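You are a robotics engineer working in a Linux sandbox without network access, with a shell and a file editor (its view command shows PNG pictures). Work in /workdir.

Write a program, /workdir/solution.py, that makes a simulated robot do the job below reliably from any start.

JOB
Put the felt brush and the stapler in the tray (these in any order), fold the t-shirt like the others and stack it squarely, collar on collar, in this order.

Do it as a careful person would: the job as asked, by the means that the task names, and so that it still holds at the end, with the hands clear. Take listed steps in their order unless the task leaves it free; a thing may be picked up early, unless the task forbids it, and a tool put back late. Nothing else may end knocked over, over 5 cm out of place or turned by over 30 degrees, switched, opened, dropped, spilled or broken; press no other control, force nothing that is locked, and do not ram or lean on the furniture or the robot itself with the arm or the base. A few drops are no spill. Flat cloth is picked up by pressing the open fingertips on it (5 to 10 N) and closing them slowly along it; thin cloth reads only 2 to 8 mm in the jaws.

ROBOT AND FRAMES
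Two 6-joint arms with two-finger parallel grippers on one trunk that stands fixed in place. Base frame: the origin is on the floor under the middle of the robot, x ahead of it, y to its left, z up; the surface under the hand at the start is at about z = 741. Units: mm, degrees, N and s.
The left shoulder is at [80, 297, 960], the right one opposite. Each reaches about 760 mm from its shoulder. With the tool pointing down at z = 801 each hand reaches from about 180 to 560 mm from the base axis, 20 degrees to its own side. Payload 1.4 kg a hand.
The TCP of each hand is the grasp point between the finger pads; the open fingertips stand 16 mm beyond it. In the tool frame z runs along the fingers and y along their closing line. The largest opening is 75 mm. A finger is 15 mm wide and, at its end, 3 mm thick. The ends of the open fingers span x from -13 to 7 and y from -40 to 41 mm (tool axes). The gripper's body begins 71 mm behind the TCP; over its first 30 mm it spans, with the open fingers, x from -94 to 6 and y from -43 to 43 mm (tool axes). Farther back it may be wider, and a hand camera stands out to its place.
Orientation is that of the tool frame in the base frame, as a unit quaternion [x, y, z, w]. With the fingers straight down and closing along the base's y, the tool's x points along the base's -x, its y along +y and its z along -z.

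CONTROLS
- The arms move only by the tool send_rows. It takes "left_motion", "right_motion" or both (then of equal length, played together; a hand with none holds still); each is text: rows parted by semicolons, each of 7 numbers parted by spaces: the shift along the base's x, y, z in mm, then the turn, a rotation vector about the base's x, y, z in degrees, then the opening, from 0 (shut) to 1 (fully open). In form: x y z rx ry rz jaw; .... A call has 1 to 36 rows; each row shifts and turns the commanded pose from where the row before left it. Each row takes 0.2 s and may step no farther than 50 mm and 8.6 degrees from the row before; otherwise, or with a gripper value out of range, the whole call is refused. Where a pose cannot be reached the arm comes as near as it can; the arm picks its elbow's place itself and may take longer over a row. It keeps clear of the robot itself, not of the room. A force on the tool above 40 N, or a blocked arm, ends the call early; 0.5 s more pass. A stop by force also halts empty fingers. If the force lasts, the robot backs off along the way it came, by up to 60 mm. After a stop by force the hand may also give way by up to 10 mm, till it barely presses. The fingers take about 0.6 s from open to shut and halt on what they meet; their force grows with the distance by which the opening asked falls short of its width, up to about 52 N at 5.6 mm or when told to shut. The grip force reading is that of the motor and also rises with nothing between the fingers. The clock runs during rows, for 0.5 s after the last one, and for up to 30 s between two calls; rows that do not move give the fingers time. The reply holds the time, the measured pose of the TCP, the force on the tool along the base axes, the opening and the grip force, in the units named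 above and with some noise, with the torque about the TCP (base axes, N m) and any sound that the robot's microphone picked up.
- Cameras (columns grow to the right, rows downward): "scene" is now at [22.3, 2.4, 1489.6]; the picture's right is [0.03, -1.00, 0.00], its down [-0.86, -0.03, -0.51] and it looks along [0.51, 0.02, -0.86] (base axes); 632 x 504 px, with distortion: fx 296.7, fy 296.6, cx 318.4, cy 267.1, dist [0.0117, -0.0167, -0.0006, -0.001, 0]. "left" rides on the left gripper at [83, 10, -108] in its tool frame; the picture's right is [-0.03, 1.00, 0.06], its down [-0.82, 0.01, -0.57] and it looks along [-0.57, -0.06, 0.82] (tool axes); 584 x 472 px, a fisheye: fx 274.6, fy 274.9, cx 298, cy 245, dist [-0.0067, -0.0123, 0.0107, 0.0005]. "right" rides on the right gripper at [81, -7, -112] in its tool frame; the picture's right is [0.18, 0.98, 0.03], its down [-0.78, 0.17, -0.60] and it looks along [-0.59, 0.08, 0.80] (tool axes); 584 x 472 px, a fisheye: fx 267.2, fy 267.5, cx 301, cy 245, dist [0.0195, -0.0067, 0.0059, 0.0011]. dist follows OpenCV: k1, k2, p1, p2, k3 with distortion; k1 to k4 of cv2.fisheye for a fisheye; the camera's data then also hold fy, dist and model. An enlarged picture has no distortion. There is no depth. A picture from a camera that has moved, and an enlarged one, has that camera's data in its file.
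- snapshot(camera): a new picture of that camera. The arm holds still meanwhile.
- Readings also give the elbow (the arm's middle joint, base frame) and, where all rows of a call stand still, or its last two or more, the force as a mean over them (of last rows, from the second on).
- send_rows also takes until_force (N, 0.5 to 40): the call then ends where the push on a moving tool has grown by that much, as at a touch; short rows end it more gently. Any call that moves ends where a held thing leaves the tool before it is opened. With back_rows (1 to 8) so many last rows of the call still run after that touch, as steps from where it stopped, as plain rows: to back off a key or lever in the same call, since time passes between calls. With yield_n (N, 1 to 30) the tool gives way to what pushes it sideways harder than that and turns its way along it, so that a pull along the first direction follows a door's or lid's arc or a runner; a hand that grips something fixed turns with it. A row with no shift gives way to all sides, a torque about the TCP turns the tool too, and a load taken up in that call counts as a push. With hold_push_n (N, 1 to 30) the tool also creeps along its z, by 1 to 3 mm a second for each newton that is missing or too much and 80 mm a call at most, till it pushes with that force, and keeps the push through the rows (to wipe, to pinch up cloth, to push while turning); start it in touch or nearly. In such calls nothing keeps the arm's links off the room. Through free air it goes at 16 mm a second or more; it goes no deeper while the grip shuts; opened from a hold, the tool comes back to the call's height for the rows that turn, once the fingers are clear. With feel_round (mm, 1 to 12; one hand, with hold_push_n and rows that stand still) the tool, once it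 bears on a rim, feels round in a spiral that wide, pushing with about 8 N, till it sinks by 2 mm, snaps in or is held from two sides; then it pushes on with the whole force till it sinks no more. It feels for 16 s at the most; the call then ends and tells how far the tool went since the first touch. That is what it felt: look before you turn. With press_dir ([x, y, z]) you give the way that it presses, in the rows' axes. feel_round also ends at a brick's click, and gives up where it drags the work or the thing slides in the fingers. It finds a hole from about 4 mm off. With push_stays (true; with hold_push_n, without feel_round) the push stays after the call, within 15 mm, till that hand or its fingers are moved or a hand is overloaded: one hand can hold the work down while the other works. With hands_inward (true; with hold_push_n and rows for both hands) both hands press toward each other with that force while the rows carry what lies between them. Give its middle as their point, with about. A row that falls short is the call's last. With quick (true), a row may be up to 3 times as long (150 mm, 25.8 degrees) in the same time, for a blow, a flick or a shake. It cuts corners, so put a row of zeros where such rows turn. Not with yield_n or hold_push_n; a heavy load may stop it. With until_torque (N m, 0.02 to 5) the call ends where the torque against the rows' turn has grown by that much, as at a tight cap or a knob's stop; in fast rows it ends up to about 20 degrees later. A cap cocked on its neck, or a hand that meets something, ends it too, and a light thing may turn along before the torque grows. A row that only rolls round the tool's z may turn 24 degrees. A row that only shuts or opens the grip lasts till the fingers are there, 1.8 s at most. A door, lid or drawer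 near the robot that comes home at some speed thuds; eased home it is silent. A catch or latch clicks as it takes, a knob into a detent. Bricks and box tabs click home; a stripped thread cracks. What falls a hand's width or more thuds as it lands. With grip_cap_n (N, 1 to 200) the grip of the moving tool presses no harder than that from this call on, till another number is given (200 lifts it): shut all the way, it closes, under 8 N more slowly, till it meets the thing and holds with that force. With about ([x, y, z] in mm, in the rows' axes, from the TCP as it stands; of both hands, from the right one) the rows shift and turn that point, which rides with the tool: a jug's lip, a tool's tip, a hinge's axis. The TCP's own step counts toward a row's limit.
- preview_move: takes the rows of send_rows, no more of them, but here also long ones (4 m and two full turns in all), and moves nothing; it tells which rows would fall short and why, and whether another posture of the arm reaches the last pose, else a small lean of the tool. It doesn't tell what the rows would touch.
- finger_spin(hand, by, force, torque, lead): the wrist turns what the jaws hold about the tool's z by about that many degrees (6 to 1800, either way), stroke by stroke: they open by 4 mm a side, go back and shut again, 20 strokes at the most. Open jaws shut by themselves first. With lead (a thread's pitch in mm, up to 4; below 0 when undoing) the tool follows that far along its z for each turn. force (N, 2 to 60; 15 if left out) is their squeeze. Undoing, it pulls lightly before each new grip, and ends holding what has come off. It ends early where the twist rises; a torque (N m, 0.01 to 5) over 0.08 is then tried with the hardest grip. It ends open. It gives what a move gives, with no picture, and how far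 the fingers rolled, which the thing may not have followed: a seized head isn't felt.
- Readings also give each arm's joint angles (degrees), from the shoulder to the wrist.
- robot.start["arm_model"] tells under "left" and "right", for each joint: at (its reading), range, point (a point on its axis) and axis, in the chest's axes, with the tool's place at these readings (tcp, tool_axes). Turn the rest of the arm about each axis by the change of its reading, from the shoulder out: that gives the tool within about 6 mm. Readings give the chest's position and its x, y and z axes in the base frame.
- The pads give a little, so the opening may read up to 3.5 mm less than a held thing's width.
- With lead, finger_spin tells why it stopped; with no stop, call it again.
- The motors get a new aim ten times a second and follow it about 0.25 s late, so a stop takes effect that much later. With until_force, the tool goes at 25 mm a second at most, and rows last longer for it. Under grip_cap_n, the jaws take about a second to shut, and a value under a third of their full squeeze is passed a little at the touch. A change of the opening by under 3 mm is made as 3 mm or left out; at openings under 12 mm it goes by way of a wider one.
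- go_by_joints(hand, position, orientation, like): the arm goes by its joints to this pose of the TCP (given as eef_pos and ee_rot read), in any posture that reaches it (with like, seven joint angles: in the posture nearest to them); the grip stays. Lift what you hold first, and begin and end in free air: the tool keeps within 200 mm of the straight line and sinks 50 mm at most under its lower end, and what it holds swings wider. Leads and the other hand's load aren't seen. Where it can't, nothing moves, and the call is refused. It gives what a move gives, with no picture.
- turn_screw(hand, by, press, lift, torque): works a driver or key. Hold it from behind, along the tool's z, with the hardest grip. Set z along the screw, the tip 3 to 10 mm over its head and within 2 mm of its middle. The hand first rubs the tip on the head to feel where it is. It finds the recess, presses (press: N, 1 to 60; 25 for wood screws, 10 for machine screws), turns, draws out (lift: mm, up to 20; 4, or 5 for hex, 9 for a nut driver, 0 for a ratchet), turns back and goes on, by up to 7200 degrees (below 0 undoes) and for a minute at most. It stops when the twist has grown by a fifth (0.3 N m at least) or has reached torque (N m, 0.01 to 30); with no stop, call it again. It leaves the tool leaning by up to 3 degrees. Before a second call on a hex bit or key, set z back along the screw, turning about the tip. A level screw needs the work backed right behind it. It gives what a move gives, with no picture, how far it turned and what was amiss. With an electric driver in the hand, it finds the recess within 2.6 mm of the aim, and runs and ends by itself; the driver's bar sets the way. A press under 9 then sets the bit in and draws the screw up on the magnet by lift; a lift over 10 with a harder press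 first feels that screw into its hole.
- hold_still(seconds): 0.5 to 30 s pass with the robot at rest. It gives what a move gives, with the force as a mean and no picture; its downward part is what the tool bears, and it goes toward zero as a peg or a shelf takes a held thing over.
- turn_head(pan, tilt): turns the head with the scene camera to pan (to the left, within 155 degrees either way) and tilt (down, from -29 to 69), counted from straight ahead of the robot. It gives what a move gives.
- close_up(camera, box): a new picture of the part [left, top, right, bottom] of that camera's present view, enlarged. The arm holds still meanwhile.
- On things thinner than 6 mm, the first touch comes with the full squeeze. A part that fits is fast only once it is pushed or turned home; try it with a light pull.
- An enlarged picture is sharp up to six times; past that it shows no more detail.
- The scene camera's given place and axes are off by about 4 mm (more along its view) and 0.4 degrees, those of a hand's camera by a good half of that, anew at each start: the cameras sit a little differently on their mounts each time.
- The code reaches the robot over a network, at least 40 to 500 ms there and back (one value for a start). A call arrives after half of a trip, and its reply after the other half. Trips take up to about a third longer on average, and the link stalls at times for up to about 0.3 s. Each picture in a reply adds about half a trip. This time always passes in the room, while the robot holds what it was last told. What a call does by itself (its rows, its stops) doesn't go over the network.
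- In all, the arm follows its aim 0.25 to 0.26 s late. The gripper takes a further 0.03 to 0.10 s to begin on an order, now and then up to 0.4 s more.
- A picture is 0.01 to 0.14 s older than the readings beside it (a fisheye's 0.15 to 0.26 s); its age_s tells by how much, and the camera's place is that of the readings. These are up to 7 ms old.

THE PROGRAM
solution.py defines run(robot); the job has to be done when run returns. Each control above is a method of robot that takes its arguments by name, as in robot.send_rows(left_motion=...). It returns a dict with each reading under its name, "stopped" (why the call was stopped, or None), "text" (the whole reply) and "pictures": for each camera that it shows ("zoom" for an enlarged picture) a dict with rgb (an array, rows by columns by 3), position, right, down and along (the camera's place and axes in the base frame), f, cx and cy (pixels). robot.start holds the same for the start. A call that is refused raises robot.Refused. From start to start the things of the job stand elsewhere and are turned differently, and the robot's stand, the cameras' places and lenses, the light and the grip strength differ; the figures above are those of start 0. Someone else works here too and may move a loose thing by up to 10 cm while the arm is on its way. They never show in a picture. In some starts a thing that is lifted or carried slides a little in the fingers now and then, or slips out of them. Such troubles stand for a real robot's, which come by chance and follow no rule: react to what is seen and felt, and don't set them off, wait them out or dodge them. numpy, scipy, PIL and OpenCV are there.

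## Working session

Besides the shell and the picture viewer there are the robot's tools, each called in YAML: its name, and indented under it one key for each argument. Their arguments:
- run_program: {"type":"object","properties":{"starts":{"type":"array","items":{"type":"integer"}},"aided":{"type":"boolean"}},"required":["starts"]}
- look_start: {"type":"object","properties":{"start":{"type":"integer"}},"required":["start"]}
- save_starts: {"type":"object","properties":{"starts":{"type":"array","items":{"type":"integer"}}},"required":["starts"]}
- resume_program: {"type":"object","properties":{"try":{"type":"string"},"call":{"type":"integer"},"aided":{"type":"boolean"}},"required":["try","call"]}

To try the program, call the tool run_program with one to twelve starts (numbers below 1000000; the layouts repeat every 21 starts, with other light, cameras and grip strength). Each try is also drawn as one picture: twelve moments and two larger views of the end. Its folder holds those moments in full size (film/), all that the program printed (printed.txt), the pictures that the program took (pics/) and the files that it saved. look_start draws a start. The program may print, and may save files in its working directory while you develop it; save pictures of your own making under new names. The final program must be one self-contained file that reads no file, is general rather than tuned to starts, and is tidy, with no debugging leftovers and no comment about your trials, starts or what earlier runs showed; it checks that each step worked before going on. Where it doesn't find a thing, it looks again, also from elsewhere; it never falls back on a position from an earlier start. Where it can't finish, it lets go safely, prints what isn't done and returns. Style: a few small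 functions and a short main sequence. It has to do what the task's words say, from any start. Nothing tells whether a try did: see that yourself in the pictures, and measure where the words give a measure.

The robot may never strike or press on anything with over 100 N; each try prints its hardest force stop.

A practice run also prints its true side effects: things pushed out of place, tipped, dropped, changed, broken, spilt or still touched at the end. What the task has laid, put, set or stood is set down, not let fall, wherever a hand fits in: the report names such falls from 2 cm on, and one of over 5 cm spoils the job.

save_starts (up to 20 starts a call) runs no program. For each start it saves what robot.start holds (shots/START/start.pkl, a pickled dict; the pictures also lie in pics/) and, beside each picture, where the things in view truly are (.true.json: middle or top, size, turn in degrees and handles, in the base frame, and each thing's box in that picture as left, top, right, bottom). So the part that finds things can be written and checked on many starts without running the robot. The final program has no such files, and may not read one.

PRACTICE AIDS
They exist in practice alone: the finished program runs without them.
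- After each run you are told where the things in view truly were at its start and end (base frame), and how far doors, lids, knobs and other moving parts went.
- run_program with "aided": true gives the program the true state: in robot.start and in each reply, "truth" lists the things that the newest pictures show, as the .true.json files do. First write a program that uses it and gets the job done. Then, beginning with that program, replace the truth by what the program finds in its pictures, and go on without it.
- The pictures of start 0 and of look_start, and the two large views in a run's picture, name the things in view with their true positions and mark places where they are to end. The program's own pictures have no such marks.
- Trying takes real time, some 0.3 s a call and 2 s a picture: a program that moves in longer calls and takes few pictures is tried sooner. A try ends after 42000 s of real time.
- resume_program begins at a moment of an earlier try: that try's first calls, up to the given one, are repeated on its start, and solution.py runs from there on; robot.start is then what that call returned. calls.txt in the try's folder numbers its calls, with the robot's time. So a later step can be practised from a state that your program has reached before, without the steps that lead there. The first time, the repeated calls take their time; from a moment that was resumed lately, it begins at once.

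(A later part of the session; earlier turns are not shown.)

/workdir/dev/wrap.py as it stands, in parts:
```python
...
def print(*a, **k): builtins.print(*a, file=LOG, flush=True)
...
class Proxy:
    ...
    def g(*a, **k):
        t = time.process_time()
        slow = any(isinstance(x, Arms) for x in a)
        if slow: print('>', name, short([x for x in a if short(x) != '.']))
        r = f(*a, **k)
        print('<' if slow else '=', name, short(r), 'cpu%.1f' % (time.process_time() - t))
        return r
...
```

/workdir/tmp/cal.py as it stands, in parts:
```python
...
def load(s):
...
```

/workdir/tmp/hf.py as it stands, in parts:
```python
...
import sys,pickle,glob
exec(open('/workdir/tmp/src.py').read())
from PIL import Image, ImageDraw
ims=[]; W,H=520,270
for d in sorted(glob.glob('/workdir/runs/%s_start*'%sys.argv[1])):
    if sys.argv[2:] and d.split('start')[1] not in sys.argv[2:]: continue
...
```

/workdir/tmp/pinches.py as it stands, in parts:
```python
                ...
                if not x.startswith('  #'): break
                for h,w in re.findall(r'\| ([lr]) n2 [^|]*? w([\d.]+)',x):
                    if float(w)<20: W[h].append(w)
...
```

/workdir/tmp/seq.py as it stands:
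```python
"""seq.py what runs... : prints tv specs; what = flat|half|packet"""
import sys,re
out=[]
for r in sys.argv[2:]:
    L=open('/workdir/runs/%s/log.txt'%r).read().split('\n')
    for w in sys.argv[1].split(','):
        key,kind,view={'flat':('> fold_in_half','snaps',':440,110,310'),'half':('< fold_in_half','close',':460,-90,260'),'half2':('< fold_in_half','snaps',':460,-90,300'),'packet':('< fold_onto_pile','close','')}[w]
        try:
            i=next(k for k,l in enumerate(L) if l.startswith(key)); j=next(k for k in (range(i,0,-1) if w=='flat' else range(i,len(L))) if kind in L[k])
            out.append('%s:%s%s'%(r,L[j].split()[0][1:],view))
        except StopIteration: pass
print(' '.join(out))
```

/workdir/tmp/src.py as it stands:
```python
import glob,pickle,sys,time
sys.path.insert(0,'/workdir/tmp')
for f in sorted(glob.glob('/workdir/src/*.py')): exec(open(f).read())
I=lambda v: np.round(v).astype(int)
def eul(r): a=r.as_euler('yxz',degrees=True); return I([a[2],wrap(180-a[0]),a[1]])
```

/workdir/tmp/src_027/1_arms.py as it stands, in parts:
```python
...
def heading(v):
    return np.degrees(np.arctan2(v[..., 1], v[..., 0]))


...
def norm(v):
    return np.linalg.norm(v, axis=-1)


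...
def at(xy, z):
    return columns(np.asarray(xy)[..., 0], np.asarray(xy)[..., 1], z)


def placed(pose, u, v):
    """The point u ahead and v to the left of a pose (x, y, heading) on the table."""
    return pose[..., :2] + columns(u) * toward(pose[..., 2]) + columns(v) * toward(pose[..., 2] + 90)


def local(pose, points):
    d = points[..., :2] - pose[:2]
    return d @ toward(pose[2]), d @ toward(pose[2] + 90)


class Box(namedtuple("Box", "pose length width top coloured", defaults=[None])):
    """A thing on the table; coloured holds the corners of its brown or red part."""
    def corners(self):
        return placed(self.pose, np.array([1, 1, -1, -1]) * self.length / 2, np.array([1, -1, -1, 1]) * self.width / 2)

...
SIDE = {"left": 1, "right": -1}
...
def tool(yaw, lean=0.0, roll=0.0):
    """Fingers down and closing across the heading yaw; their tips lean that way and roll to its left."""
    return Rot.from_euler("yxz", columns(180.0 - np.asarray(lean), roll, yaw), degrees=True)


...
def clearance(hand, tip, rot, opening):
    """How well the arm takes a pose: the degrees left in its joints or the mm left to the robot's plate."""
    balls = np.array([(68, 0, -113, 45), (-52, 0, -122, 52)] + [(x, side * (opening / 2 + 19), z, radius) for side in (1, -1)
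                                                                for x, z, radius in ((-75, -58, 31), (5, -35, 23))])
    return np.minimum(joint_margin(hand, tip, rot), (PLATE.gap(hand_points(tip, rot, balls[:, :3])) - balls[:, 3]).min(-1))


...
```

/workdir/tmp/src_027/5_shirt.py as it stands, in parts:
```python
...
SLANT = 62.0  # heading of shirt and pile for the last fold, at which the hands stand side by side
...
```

View /workdir/tmp/a.png

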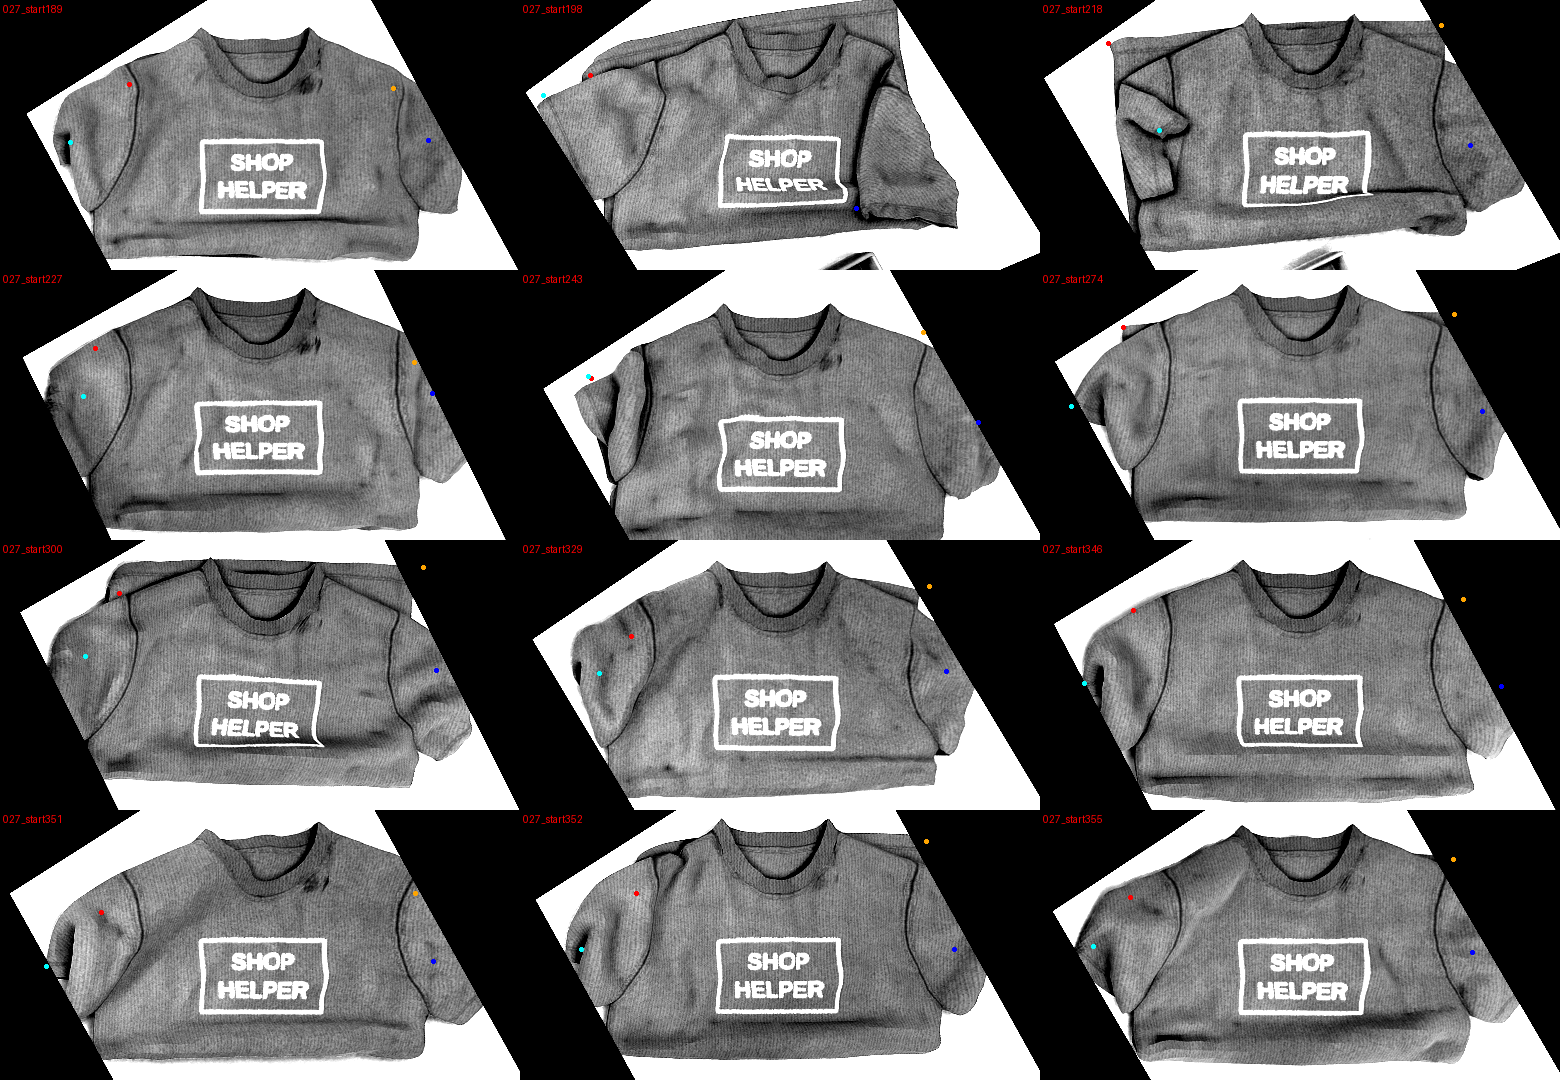

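```bash
cd /workdir && ls runs/027_start346 runs/027_start346/film | head -40; grep -n "^>\|^<" runs/027_start346/log.txt | cut -c1-150 | sed -n 20,70p; python3 tmp/pk.py 027 0 346 329 355 300 218 351 227 189 >/dev/null
```

```text
runs/027_start346:
calls.txt
cam003.pkl
cam009.pkl
cam017.pkl
cam020.pkl
cam021.pkl
cam022.pkl
cam024.pkl
cam033.pkl
cam034.pkl
cam035.pkl
cam037.pkl
cam046.pkl
cam047.pkl
cam049.pkl
cam058.pkl
cam059.pkl
cam061.pkl
cam062.pkl
cam070.pkl
cam073.pkl
cam080.pkl
cam081.pkl
cam082.pkl
cam091.pkl
cam099.pkl
cam101.pkl
cam102.pkl
cam107.pkl
cam108.pkl
cam116.pkl
cam119.pkl
cam126.pkl
cam127.pkl
cam128.pkl
cam138.pkl
cam146.pkl
cam147.pkl
film
97:< pick_up True cpu0.3
100:> set_down (right, [346 -385 771], R(-1,0,0), ([342 -411 -1.2], 220.5, 148.8, 770.9, None))
102:< set_down True cpu0.0
105:< carry_thing None cpu0.3
109:< put_in_tray None cpu8.7
114:> fold_in_half (([342 -411 -1.0], 220.7, 148.7, 770.9, None), [227 1.9 -1.9])
115:> hover (772.9, {l:([475 142], R(-92,0,0)), r:([465 -154], R(-80,0,0))}, 48, (<215x3>))
121:< hover {l:([475 142], R(-92,0,-4)), r:([465 -154], R(-80,0,-1))} cpu0.3
122:> pinch (740.9, {l:([475 142], R(-92,0,-4)), r:([465 -154], R(-80,0,-1))}, {l:2.6, r:2.6})
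128:< pinch None cpu0.1
143:< fold_in_half [447 -106 62.0] cpu1.0
148:> fetch_pile (([452 -112 62.2], <435x755>, [-94.4 153]))
151:> slide (<435x755>)
152:> push ([270 0.4])
154:> feel_table (740.9)
159:< feel_table 745.7 cpu0.0
163:< push True cpu0.1
166:> push ([180 0.4])
168:> feel_table (740.9)
172:< feel_table 743.6 cpu0.0
176:< push True cpu0.1
179:< slide 53.1 cpu2.4
180:< fetch_pile None cpu2.5
181:> fold_onto_pile (([452 -112 62.2], <435x755>, [-94.4 153]), [420 251 77.5])
182:> hover (854.9, {r:([361 162], R(78,29,-20)), l:([395 316], R(78,-5,-20))}, 60, (<101x3>, <101x3>, <101x3>, <101x3>))
188:< hover {r:([361 162], R(78,29,-18)), l:([395 316], R(78,-5,-18))} cpu0.4
189:> hover (777.9, {r:([325 -129], R(62,29,0)), l:([399 10.5], R(62,-5,0))}, 60, (<141x3>, <141x3>))
198:< hover {r:([325 -129], R(62,29,3)), l:([399 10.5], R(62,-5,1))} cpu0.3
199:> pinch (745.9, {r:([325 -129], R(62,29,3)), l:([399 10.5], R(62,-5,1))}, {l:4.7, r:2.5})
205:< pinch None cpu0.2
220:< fold_onto_pile None cpu1.4
221:> return_pile (<435x755>)
226:> slide (<435x755>)
227:> push ([0.0 -0.4])
229:> feel_table (740.9)
234:< feel_table 739.9 cpu0.0
239:< push True cpu0.1
242:> push ([90.0 -0.4])
244:> feel_table (740.9)
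248:< feel_table 744.2 cpu0.0
252:< push True cpu0.1
255:< slide 266.4 cpu2.1
257:< return_pile None cpu2.3
```

View /workdir/tmp/a.png

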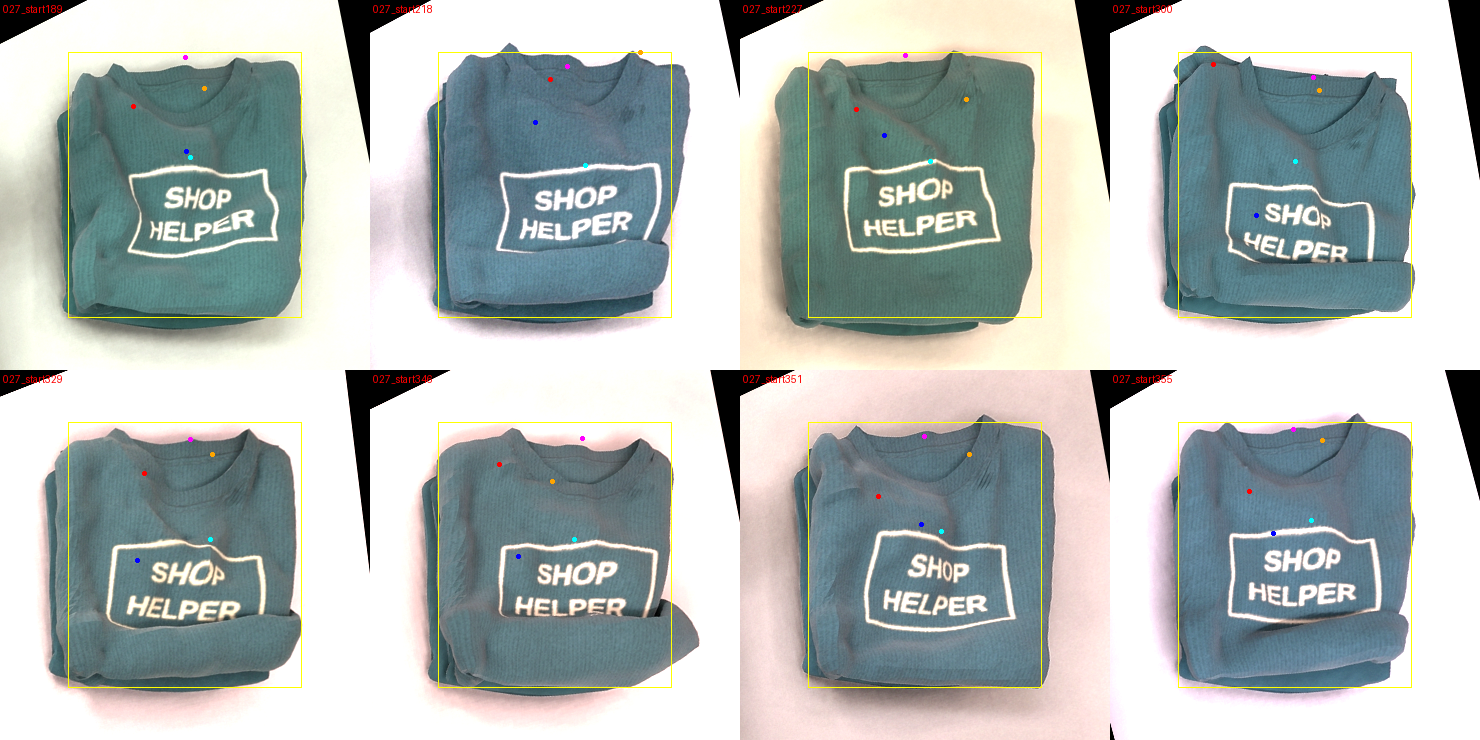

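```bash
cd /workdir && sed -n '114,143p;199,221p' runs/027_start346/log.txt | cut -c1-210; tail -3 runs/027_start346/log.txt | cut -c1-80; cat dev/s_taut.py
```

```text
> fold_in_half (([342 -411 -1.0], 220.7, 148.7, 770.9, None), [227 1.9 -1.9])
> hover (772.9, {l:([475 142], R(-92,0,0)), r:([465 -154], R(-80,0,0))}, 48, (<215x3>))
  #60 t117.5 r138 send_ | l n29 [476 144 773] R(-92,-0,0) F[0 0 1] w47.7 | r n29 [463 -153 779] R(-80,0,0) F[0 0 2] w48.0 
  #61 t-1.0 r139 snaps left
= hand_error [1.9 -13.5 -1.0 0.1 -3.7 -0.2] cpu0.1
  #62 t-1.0 r140 snaps right
= hand_error [5.9 -0.1 0.5 -1.1 -0.9 1.4] cpu0.1
< hover {l:([475 142], R(-92,0,-4)), r:([465 -154], R(-80,0,-1))} cpu0.3
> pinch (740.9, {l:([475 142], R(-92,0,-4)), r:([465 -154], R(-80,0,-1))}, {l:2.6, r:2.6})
  #63 t119.3 r149 send_ | l n3 [473 153 743] R(-92,-0,-3) F[-1  0  2] w47.7 | r n3 [459 -153 742] R(-80,-0,-0) F[-6 -1  3] w48.0 
  #64 t120.5 r179 send_ | l n3 [474 153 740] R(-92,-0,-3) F[ 2 -1  3] w47.7 | r n3 [460 -154 742] R(-80,-0,-0) F[-2 -1  6] w48.0 
  #65 t121.8 r211 send_ | l n3 [474 153 740] R(-92,-0,-3) F[-2  1  6] w47.7 | r n3 [459 -154 742] R(-80,-0,-0) F[-2 -1  8] w48.0 
  #66 t124.2 r287 send_ | l n1 [479 154 739] R(-92,-1,-3) F[-2  1  8] w3.1 | r n1 [465 -149 741] R(-80,-1,1) F[-1 -1  9] w3.7 
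  #67 t125.2 r318 send_ | l n2 [470 156 758] R(-92,-0,-4) F[ 6 -4 -2] w3.1 | r n2 [458 -153 764] R(-81,-1,-1) F[-3  0  0] w3.4 
< pinch None cpu0.1
  #68 t131.0 r486 send_ | l n26 [404 157 1068] R(-28,25,3) F[-2  2 -3] w2.8 | r n26 [668 -2.7 1059] R(-4,52,47) F[-10  -3  -4] w3.4 
  #69 t133.1 r534 hold_ 
HANG
  #70 t-1.0 r537 snaps scene [T t-shir [541 76.0 975] y90 top1095]
  #71 t139.2 r687 send_ | l n26 [283 -81.4 757] R(-28,1,-1) F[-1  4  1] w2.8 | r n26 [556 -238 759] R(-27,4,3) F[ 6  1 -1] w3.4 
  #72 t141.3 r728 hold_ 
HANG
  #73 t-1.0 r732 snaps scene [T t-shir [465 -96.0 748] y90 top777]
  #74 t142.8 r765 send_ | l n1 [273 -85.3 756] R(-28,-0,-0) F[-2  2  0] w19.8 | r n1 [554 -249 756] R(-28,5,3) F[2 0 0] w20.5 
  #75 t144.1 r795 send_ | l n3 [260 -110 758] R(-28,-1,0) F[-3  7  0] w41.9 | r n3 [541 -275 760] R(-28,5,3) F[3 1 0] w42.5 
  #76 t145.3 r826 send_ | r n3 [539 -275 824] R(-28,5,3) F[ 0  0 -1] w42.5 
  #77 t149.1 r932 send_ | r n16 [169 -554 950] R(-60,1,-0) F[-1  1  0] w45.3 
  #78 t150.4 r959 send_ | l n3 [261 -110 819] R(-28,-1,0) F[-5  8 -1] w41.9 
  #79 t156.0 r963 send_ | l n25 [157 555 944] R(60,0,-0) F[-1 -1  0] w45.0 
< fold_in_half [447 -106 62.0] cpu1.0
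> pinch (745.9, {r:([325 -129], R(62,29,3)), l:([399 10.5], R(62,-5,1))}, {l:4.7, r:2.5})
  #109 t218.9 r1059 send_ | l n4 [386 15.0 747] R(62,-5,1) F[1 0 1] w59.8 | r n4 [319 -130 746] R(62,29,2) F[ 0 -1  4] w60.5 
  #110 t220.1 r1095 send_ | l n3 [386 14.6 745] R(62,-5,1) F[-2  1  4] w59.8 | r n3 [322 -127 745] R(62,30,2) F[-2 -1  9] w60.5 
  #111 t221.3 r1132 send_ | l n3 [386 14.3 744] R(62,-5,1) F[-1  2  6] w59.8 | r n3 [323 -126 745] R(62,31,2) F[-2 -2 10] w60.5 
  #112 t226.9 r1343 send_ | l n1 [388 8.8 743] R(62,-7,-0) F[-2  2 10] w5.6 | r n1 [333 -120 744] R(63,33,1) F[-1 -1 10] w6.5 
  #113 t228.5 r1395 send_ | l n2 [382 12.9 762] R(62,-6,2) F[ 0 -1 -1] w5.3 | r n2 [318 -130 773] R(63,30,3) F[0 1 0] w6.5 
< pinch None cpu0.2
  #114 t235.2 r1614 send_ | l n30 [370 309 1124] R(76,1,-33) F[ 0 -1  0] w5.0 | r n30 [343 170 1128] R(71,49,-20) F[-3 -4 -3] w6.2 
  #115 t237.3 r1686 hold_ 
HANG
  #116 t-1.0 r1691 snaps scene [T t-shir [359 257 1015] y90 top1156]
  #117 t242.7 r1897 send_ | l n23 [350 308 813] R(77,-5,-21) F[2 0 0] w5.0 | r n23 [323 178 822] R(78,30,-20) F[2 4 1] w6.2 
  #118 t244.8 r1978 hold_ 
HANG
  #119 t-1.0 r1983 snaps scene [T t-shir [417 239 803] y90 top848]
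  #120 t246.2 r2032 send_ | l n1 [344 310 818] R(78,-5,-21) F[ 1 -1 -1] w19.8 | r n1 [314 180 822] R(78,29,-20) F[0 0 0] w20.1 
  #121 t247.4 r2069 send_ | l n3 [323 315 831] R(78,-5,-21) F[ 1 -2 -4] w41.9 | r n3 [292 183 833] R(78,29,-20) F[ 0  4 -1] w42.2 
  #122 t248.7 r2084 send_ | r n3 [283 176 893] R(78,29,-20) F[-2 -6 -1] w42.2 
  #123 t254.7 r2089 send_ | r n27 [168 -567 949] R(-60,1,-1) F[-1  3 -1] w45.3 
  #124 t255.9 r2090 send_ | l n3 [316 318 893] R(77,-5,-20) F[-1  0 -3] w41.9 
  #125 t259.1 r2092 send_ | l n13 [185 558 942] R(60,0,-0) F[0 0 1] w45.0 
< fold_onto_pile None cpu1.4
> return_pile (<435x755>)
< slide 266.4 cpu2.1
  #147 t-1.0 r2353 close scene
< return_pile None cpu2.3


def stage(robot):
    global TAUT
    TAUT = [6, 11, 16][START // 21 % 3]
    print('TAUT', TAUT)
    _whole(robot)
_whole = run
```

```bash
cd /workdir && cat > tmp/span.py <<'E'
"""span.py RUN: hand spans (read) in both folds, hand errors"""
import sys,glob
exec(open('/workdir/tmp/src.py').read())
def tips(l):
    return [np.array([float(x) for x in m.split()]) for m in re.findall(r'[lr] n\d+ \[([^\]]*)\]',l)]
def F(l): return [np.array([float(x) for x in m.split()]) for m in re.findall(r'F\[([^\]]*)\]',l)]
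for d in sorted(glob.glob('/workdir/runs/%s_start*'%sys.argv[1])):
    L=open(d+'/log.txt').read().split('\n'); o=d[-4:]
    E=[np.array([float(x) for x in re.search(r'\[(.*)\]',l).group(1).split()]) for l in L if l.startswith('= hand_error')]
    P=[i for i,l in enumerate(L) if l.startswith('< pinch')]; H=[i for i,l in enumerate(L) if l=='HANG']
    for k,p in enumerate(P):
        ls=[L[p-1]]+[L[h-2] for h in H[2*k:2*k+2]]
        o+=' | span '+' '.join('%d'%norm(np.subtract(*tips(l))) for l in ls)+' w '+'/'.join(re.findall(r' w([\d.]+)',ls[-1]))
        ax=[np.subtract(*tips(l))/norm(np.subtract(*tips(l))) for l in ls]
        if k==0: o+=' e%+d'%((E[0]-E[1])[:3]@ax[0])
        else: o+=' e pinch%+d pile%+d'%((E[5]-E[4])[:3]@ax[0],(E[3]-E[2])[:3]@ax[-1])+' r.pinch u%+d'%(E[4][:3]@ax[0])
    print(o)
E
python3 tmp/span.py 027
```

```text
t189 | span 275 292 320 w 2.8/3.2 e+19 | span 139 141 134 w 5.2/6.0 e pinch+17 pile+15 r.pinch u+0
t198 | span 298 304 327 w 3.4/3.9 e-3 | span 160 136 132 w 5.3/5.3 e pinch-4 pile+22 r.pinch u+4
t218 | span 287 294 317 w 3.7/3.3 e+5 | span 152 139 131 w 5.2/5.9 e pinch+3 pile+18 r.pinch u-1
t227 | span 302 306 312 w 3.1/3.1 e-8 | span 157 158 157 w 6.1/4.5 e pinch+0 pile-3 r.pinch u+1
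t243 | span 275 296 325 w 3.2/3.6 e+22 | span 138 127 119 w 6.0/4.1 e pinch+18 pile+27 r.pinch u-11
t274 | span 297 304 314 w 3.0/3.4 e-1 | span 158 150 140 w 5.1/6.1 e pinch-4 pile+10 r.pinch u+8
t300 | span 294 309 317 w 3.8/3.8 e+0 | span 157 154 149 w 6.0/4.7 e pinch-5 pile+3 r.pinch u+9
t329 | span 292 300 312 w 2.9/3.3 e+3 | span 147 152 147 w 5.4/5.4 e pinch+4 pile+7 r.pinch u+2
t346 | span 309 308 314 w 2.8/3.4 e-13 | span 156 141 133 w 5.0/6.2 e pinch-3 pile+17 r.pinch u+4
t351 | span 291 296 308 w 3.3/3.3 e+3 | span 145 144 136 w 5.4/6.3 e pinch+12 pile+13 r.pinch u-3
t352 | span 280 299 322 w 3.0/3.6 e+14 | span 147 143 140 w 5.3/4.6 e pinch+8 pile+11 r.pinch u-6
t355 | span 292 303 318 w 2.9/3.4 e+4 | span 144 152 149 w 6.3/5.1 e pinch+12 pile+3 r.pinch u-3
```

```bash
cd /workdir && python3 - <<'E'
import pickle,numpy as np
from PIL import Image
ims=[]
for r,n in (('027_start346',81),('027_start346',147)):
    c=pickle.load(open('runs/%s/cam%03d.pkl'%(r,n),'rb')); g=np.float32(c['rgb'][...,1]); h,w=g.shape; m=np.median(g[h//3:2*h//3,w//3:2*w//3]); print(g.shape)
    ims.append(Image.fromarray(np.uint8(np.clip(128+(g/m-1)*330,0,255))).resize((780,780*h//w),Image.LANCZOS))
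W=Image.new('L',(1560,max(i.size[1] for i in ims)))
for k,i in enumerate(ims): W.paste(i,(780*k,0))
W.save('tmp/a.png')
E
```

```text
(504, 632)
(504, 632)
```

View /workdir/tmp/a.png

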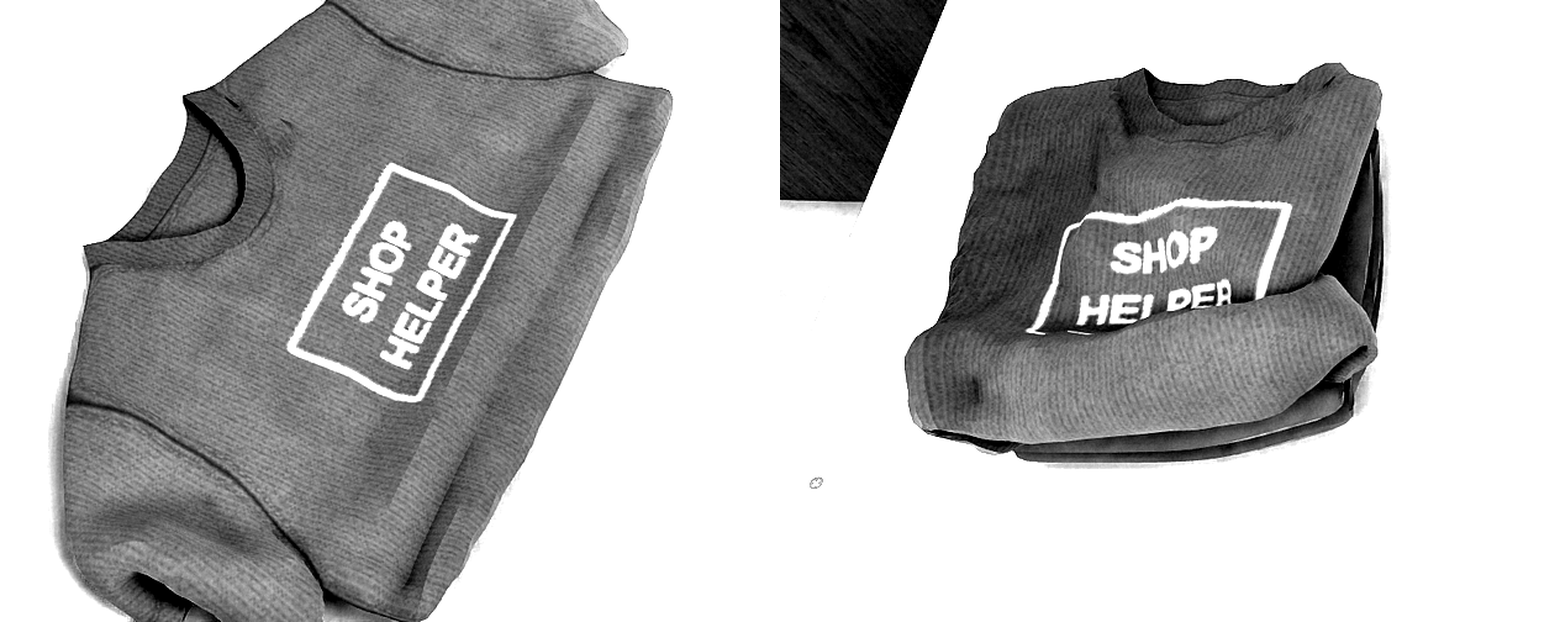

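```bash
cd /workdir && cat > tmp/hanglen.py <<'E'
import sys,pickle,glob
exec(open('/workdir/tmp/src.py').read())
for d in sorted(glob.glob('/workdir/runs/%s_start*'%sys.argv[1])):
    L=open(d+'/log.txt').read().split('\n'); N=[int(L[i+1].split()[0][1:]) for i,l in enumerate(L) if l=='HANG']; o=d[-4:]
    for k in map(int,sys.argv[2].split(',')):
        c=pickle.load(open(d+'/cam%03d.pkl'%N[k],'rb')); s=c['state']
        l,r=[np.array(s[h+'_eef_pos'])+Rot.from_quat(s[h+'_ee_rot']).apply([0,0,16]) for h in SIDE]; m=(l+r)/2
        P=at(m,heading(l-r)-(90 if k<2 else 0))
        for t in c['truth']:
            if t['name']=='t-shirt': o+=' | '+' '.join('%d,%d,%d'%(*local(P,np.array(q)),q[2]-m[2]) for q in t['own_corners']+[t['neck']])
    print(o)
E
python3 tmp/hanglen.py 027 0,1; python3 tmp/hang.py 0 4 027_start198 027_start218 027_start346 027_start227; cp tmp/a.png tmp/b.png;  python3 tmp/tv.py tmp/c.png 4 390 $(python3 tmp/seq.py flat 027_start198 027_start218 027_start346 027_start227); python3 -c "
from PIL import Image
W=Image.new('RGB',(1560,780)); W.paste(Image.open('/workdir/tmp/c.png'),(0,0)); W.paste(Image.open('/workdir/tmp/b.png'),(0,390)); W.save('/workdir/tmp/a.png')"
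```

```text
t189 | -29,124,-220 -15,-155,-234 -30,-183,-176 18,167,-176 7,6,-232 | 180,130,-14 157,-156,-13 99,-189,-14 135,190,-14 224,-17,-11
t198 | -31,168,-210 -4,-137,-258 18,-88,6 7,177,-161 17,-21,-197 | 159,192,-13 224,-143,-13 4,-89,22 143,238,-11 190,-23,-9
t218 | -65,166,-202 -7,-137,-260 -39,-218,-160 48,167,-125 6,12,-213 | 173,179,-16 176,-179,-15 49,-203,-17 89,139,18 180,-20,-11
t227 | -43,169,-205 0,-164,-220 -12,-179,-169 2,174,-165 14,11,-227 | 158,182,-11 162,-161,-15 128,-180,-15 119,191,-15 227,4,-15
t243 | -27,187,-205 -31,-140,-249 -53,-210,-172 11,180,-174 -7,4,-237 | 159,186,-14 171,-171,-14 72,-213,-14 168,189,-14 218,-29,-14
t274 | -12,179,-211 -8,-164,-224 -42,-205,-139 0,186,-166 2,3,-212 | 189,182,-13 200,-174,-13 96,-204,-14 110,239,-12 216,-6,-13
t300 | -42,127,-226 -5,-166,-231 -19,-188,-131 11,179,-154 6,-1,-202 | 177,151,-12 211,-174,-12 101,-190,-12 115,186,-12 203,-6,-7
t329 | -38,126,-218 -9,-171,-217 -36,-173,-128 3,178,-172 4,-15,-212 | 160,143,-10 182,-180,-14 94,-192,-14 125,183,-14 217,-24,-10
t346 | -68,139,-200 -18,-174,-214 -50,-207,-130 5,187,-153 1,-4,-209 | 154,176,-16 180,-178,-16 90,-221,-16 92,224,-16 209,-11,-16
t351 | -62,138,-208 -19,-175,-223 -45,-201,-140 -3,185,-165 4,-8,-220 | 139,148,-9 147,-187,-11 73,-203,-12 98,210,-12 207,-27,-6
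t352 | -36,133,-219 -13,-158,-241 -31,-185,-160 11,179,-167 1,5,-227 | 168,142,-12 204,-175,-12 87,-198,-13 116,201,-13 218,-13,-8
t355 | -43,130,-217 -8,-168,-232 -37,-194,-149 5,183,-172 11,-2,-223 | 167,162,-4 193,-186,-13 93,-201,-14 129,203,-14 223,-20,-13
```

View /workdir/tmp/a.png

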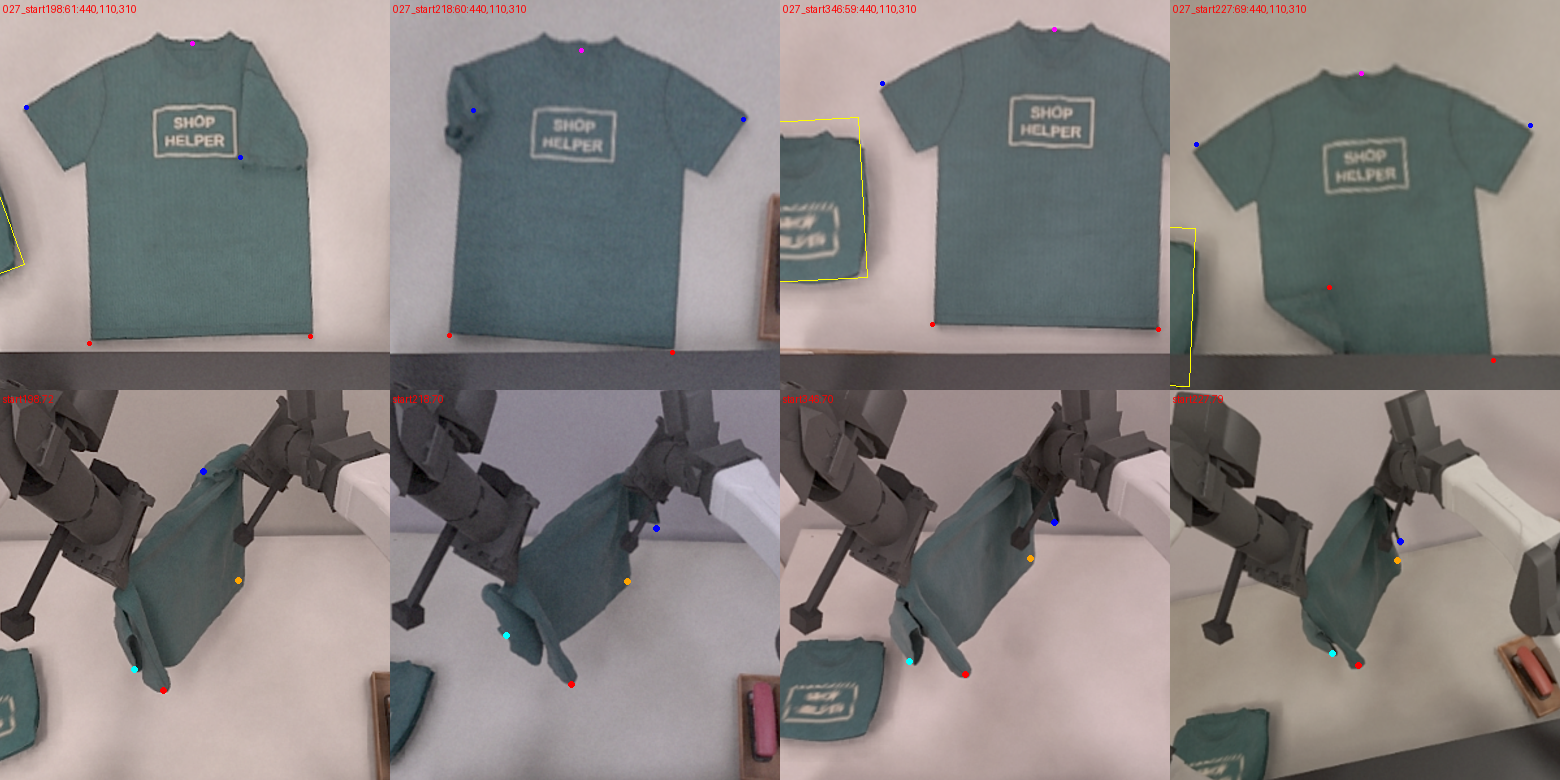

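```bash
cd /workdir
ls shots | tr '\n' ' '; python3 tmp/tv.py tmp/a.png 6 260 $(python3 tmp/seq.py flat,half2 021_start191 021_start286 021_start299 027_start300 021_start217 017_start235 024_start198 021_start198 024_start218)
```

```text
0 1 10 11 12 13 14 15 16 17 18 19 2 20 21 22 23 24 25 26 27 28 29 3 30 31 32 33 34 35 36 37 38 39 4 5 6 7 8 9 
```

View /workdir/tmp/a.png

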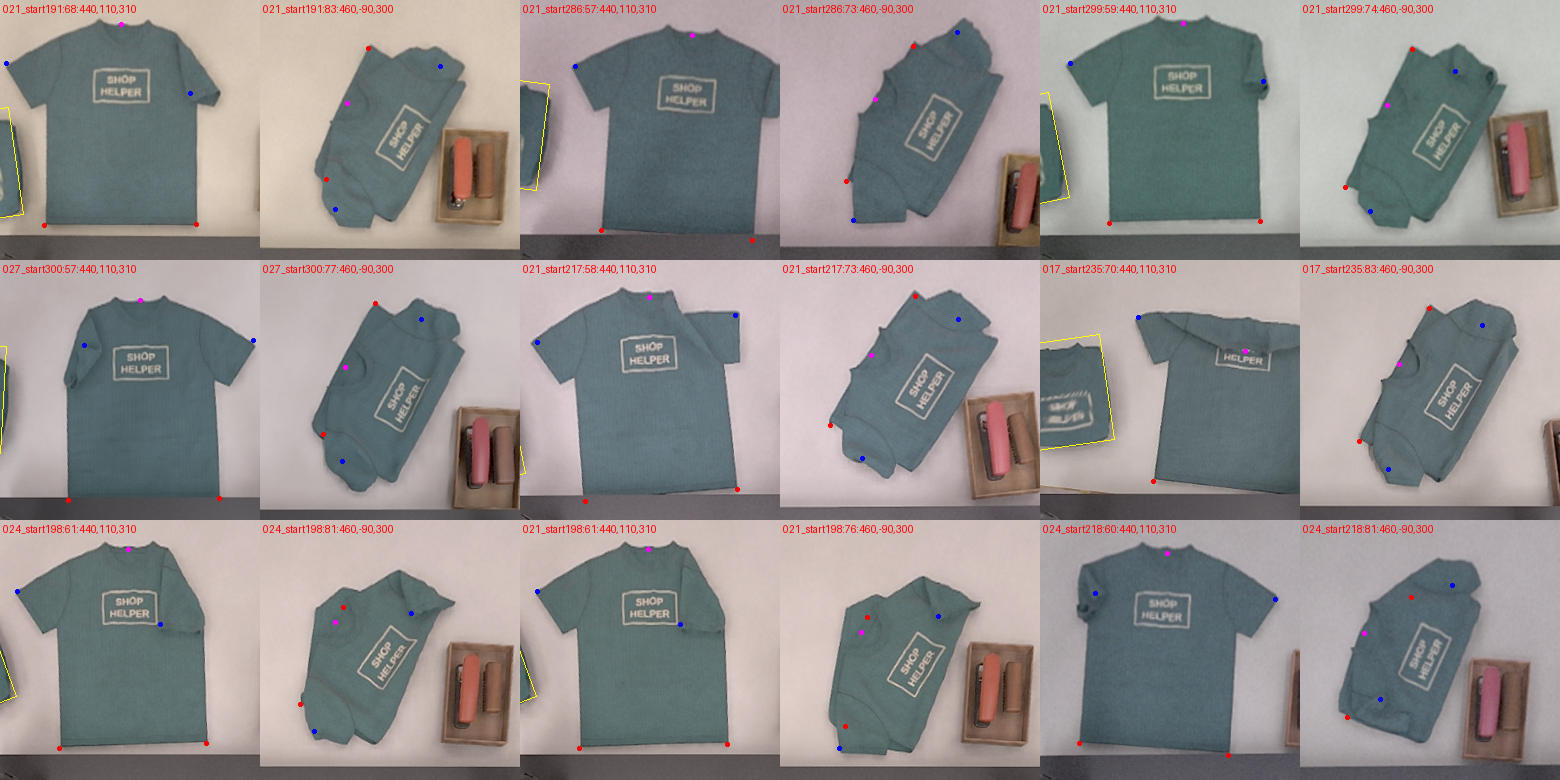

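```bash
cd /workdir && cat > tmp/t_twist.py <<'E'
exec(open('/workdir/tmp/src.py').read())
import json,glob
def least(hand,tip,yaw,rolls,l0=0,m=12):
    out=[]
    for r in rolls:
        L=np.arange(-60,80); ok=clearance(hand,tip,tool(yaw,L,r),0)>=m
        out.append('%3d'%L[ok][abs(L[ok]-l0).argmin()] if ok.any() else '  -')
    return ' '.join(out)
sh=[]
for s in range(21):
    T=json.load(open(sorted(glob.glob('/workdir/shots/%d/pics/*scene.true.json'%s))[0])); T=T if isinstance(T,list) else T['things']
    t=[t for t in T if t['name']=='tray'][0]; tray=Box(np.array([*t['centre'][:2],t['yaw']+90.]),220,148,771); end=np.array([402,-190,SLANT])
    d=max(local(end, tray.corners())[0].max() + 15, 0) / np.sin(np.radians(SLANT)); end[1]+=d; u,v=local(end,tray.corners()); sh.append('%d:%d(%d,%d)'%(s,d,u.max(),v[u.argmax()]))
print(*sh)
R=range(0,91,10); print('rolls',*R)
for dy in (0,40):
  for u,h in ((295,325),(295,290),(310,260),(330,250),(310,220),(200,130)):
    end=np.array([402,-190+dy,SLANT])
    print(dy,u,h,'R',least('right',at(placed(end,u,-161),741+h),-28,R),' L',least('left',at(placed(end,u,161),741+h),-28,R))
R=range(-80,81,20); print('last fold rolls',*R)
P=np.array([420,251,77.5])
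for v,h in ((70,345),(-34,270),(-138,191),(-42,153)):
    print(v,h,'R',least('right',at(placed(P,-100,v),783+h),P[2],R,29),' L',least('left',at(placed(P,58,v),783+h),P[2],R,-5))
P=np.array([452,-112,62.])
for v,h in ((30,360),(60,300)):
    print(v,h,'R',least('right',at(placed(P,-75,v),783+h),P[2],R,29),' L',least('left',at(placed(P,83,v),783+h),P[2],R,-5))
E
python3 tmp/t_twist.py
```

```text
Traceback (most recent call last):
  File "/workdir/tmp/t_twist.py", line 12, in <module>
    t=[t for t in T if t['name']=='tray'][0]; tray=Box(np.array([*t['centre'][:2],t['yaw']+90.]),220,148,771); end=np.array([402,-190,SLANT])
                                                                  ~^^^^^^^^^^
KeyError: 'centre'
```

```bash
cd /workdir && python3 - <<'E'
import json,glob
for s in range(21):
    T=json.load(open(sorted(glob.glob('/workdir/shots/%d/pics/*scene.true.json'%s))[0])); T=T if isinstance(T,list) else T['things']
    t=[t for t in T if t['name']=='tray'][0]
    if 'centre' not in t: print(s,t)
E
sed -i "s/t=\[t for t in T if t\['name'\]=='tray'\]\[0\]; tray/t=[t for t in T if t['name']=='tray'][0]\n    if 'centre' not in t: continue\n    tray/" tmp/t_twist.py; python3 tmp/t_twist.py
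```

```text
0 {'name': 'tray', 'top': [276.0, -249.0, 746.0], 'size': [121.0, 199.0], 'yaw': 84.0}
1 {'name': 'tray', 'top': [372.0, -333.0, 749.0], 'size': [136.0, 198.0], 'yaw': 93.0}
2 {'name': 'tray', 'top': [347.0, -273.0, 753.0], 'size': [134.0, 194.0], 'yaw': 87.0}
3 {'name': 'tray', 'top': [282.0, -345.0, 753.0], 'size': [131.0, 195.0], 'yaw': 72.0}
4 {'name': 'tray', 'top': [278.0, -442.0, 742.0], 'size': [124.0, 214.0], 'yaw': 97.0}
5 {'name': 'tray', 'top': [371.0, -302.0, 745.0], 'size': [121.0, 210.0], 'yaw': 96.0}
6 {'name': 'tray', 'top': [299.0, -313.0, 748.0], 'size': [132.0, 215.0], 'yaw': 87.0}
7 {'name': 'tray', 'top': [318.0, -298.0, 751.0], 'size': [139.0, 206.0], 'yaw': 96.0}
8 {'name': 'tray', 'top': [312.0, -240.0, 737.0], 'size': [121.0, 211.0], 'yaw': 85.0}
9 {'name': 'tray', 'top': [355.0, -290.0, 738.0], 'size': [132.0, 211.0], 'yaw': 86.0}
10 {'name': 'tray', 'top': [339.0, -413.0, 745.0], 'size': [134.0, 209.0], 'yaw': 88.0}
11 {'name': 'tray', 'top': [291.0, -425.0, 739.0], 'size': [138.0, 203.0], 'yaw': 86.0}
12 {'name': 'tray', 'top': [307.0, -300.0, 750.0], 'size': [128.0, 212.0], 'yaw': 107.0}
13 {'name': 'tray', 'top': [284.0, -362.0, 750.0], 'size': [123.0, 194.0], 'yaw': 85.0}
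14 {'name': 'tray', 'top': [288.0, -357.0, 742.0], 'size': [128.0, 203.0], 'yaw': 76.0}
15 {'name': 'tray', 'top': [265.0, -404.0, 743.0], 'size': [121.0, 192.0], 'yaw': 88.0}
16 {'name': 'tray', 'top': [359.0, -362.0, 742.0], 'size': [133.0, 202.0], 'yaw': 94.0}
17 {'name': 'tray', 'top': [321.0, -313.0, 740.0], 'size': [121.0, 203.0], 'yaw': 102.0}
18 {'name': 'tray', 'top': [340.0, -326.0, 750.0], 'size': [122.0, 203.0], 'yaw': 85.0}
19 {'name': 'tray', 'top': [294.0, -349.0, 745.0], 'size': [131.0, 198.0], 'yaw': 103.0}
20 {'name': 'tray', 'top': [294.0, -423.0, 747.0], 'size': [128.0, 207.0], 'yaw': 85.0}

rolls 0 10 20 30 40 50 60 70 80 90
0 295 325 R   -   -   -   -   -  52  32  18   8   2  L  24  24  23  23  22  22  22  23  38  41
0 295 290 R   -   -   -   -  63  41  24  13   4   0  L  18  18  17  17  17  18  19  21  38  41
0 310 260 R   -   -   -   -  64  40  24  13   5   2  L  13  12  12  12  12  13  14  17  35  39
0 330 250 R   -   -   -   -   -  50  29  17  10   6  L  12  10   9   9   9   9  11  13  32  36
0 310 220 R   -   -   -  77  51  32  19  10   3   1  L   6   6   5   6   7   8  11  14  35   -
0 200 130 R  51  40  28  17   8   1   0   0   0   0  L   0   0   0   3   7  12  18  25  53   -
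40 295 325 R   -   -   -   -   -   -  41  23  11   5  L  24  22  21  20  19  18  18  18  33  37
40 295 290 R   -   -   -   -   -  58  31  17   8   3  L  18  16  15  14  13  13  14  16  33  37
40 310 260 R   -   -   -   -   -   -  31  18   9   5  L  12  11   9   8   8   8   9  11  30  34
40 330 250 R   -   -   -   -   -   -  42  24  15  11  L  11   9   7   5   4   4   5   7  27  31
40 310 220 R   -   -   -   -   -  43  25  14   7   5  L   5   4   2   2   2   3   5   8  30   -
40 200 130 R  60  48  33  21  10   2   0   0   0   0  L   0   0   0   0   2   7  13  20  50   -
last fold rolls -80 -60 -40 -20 0 20 40 60 80
70 345 R  29  29  40  48  54  57  57  54  50  L  -5  -5  -5   -   -   -   -   -   -
-34 270 R  29  29  31  43  52  58  61  61  59  L  -5  -5  -5   2   -   -   -   -   -
-138 191 R  29  29  30  45  58  66  70  72  71  L  -5  -5  -5  -5   -   -   -   -   -
-42 153 R  29  29  29  29  39  48  53  56  60  L  -5  -5  -5  -5  15   -   -   -   -
30 360 R  29  29  29  31  48  60  66   -   -  L  -5  -5  -5   -   -   -   -   -   -
60 300 R  29  29  29  29  33  47  57   -   -  L  -5  -5  -5   -   -   -   -   -   -
```

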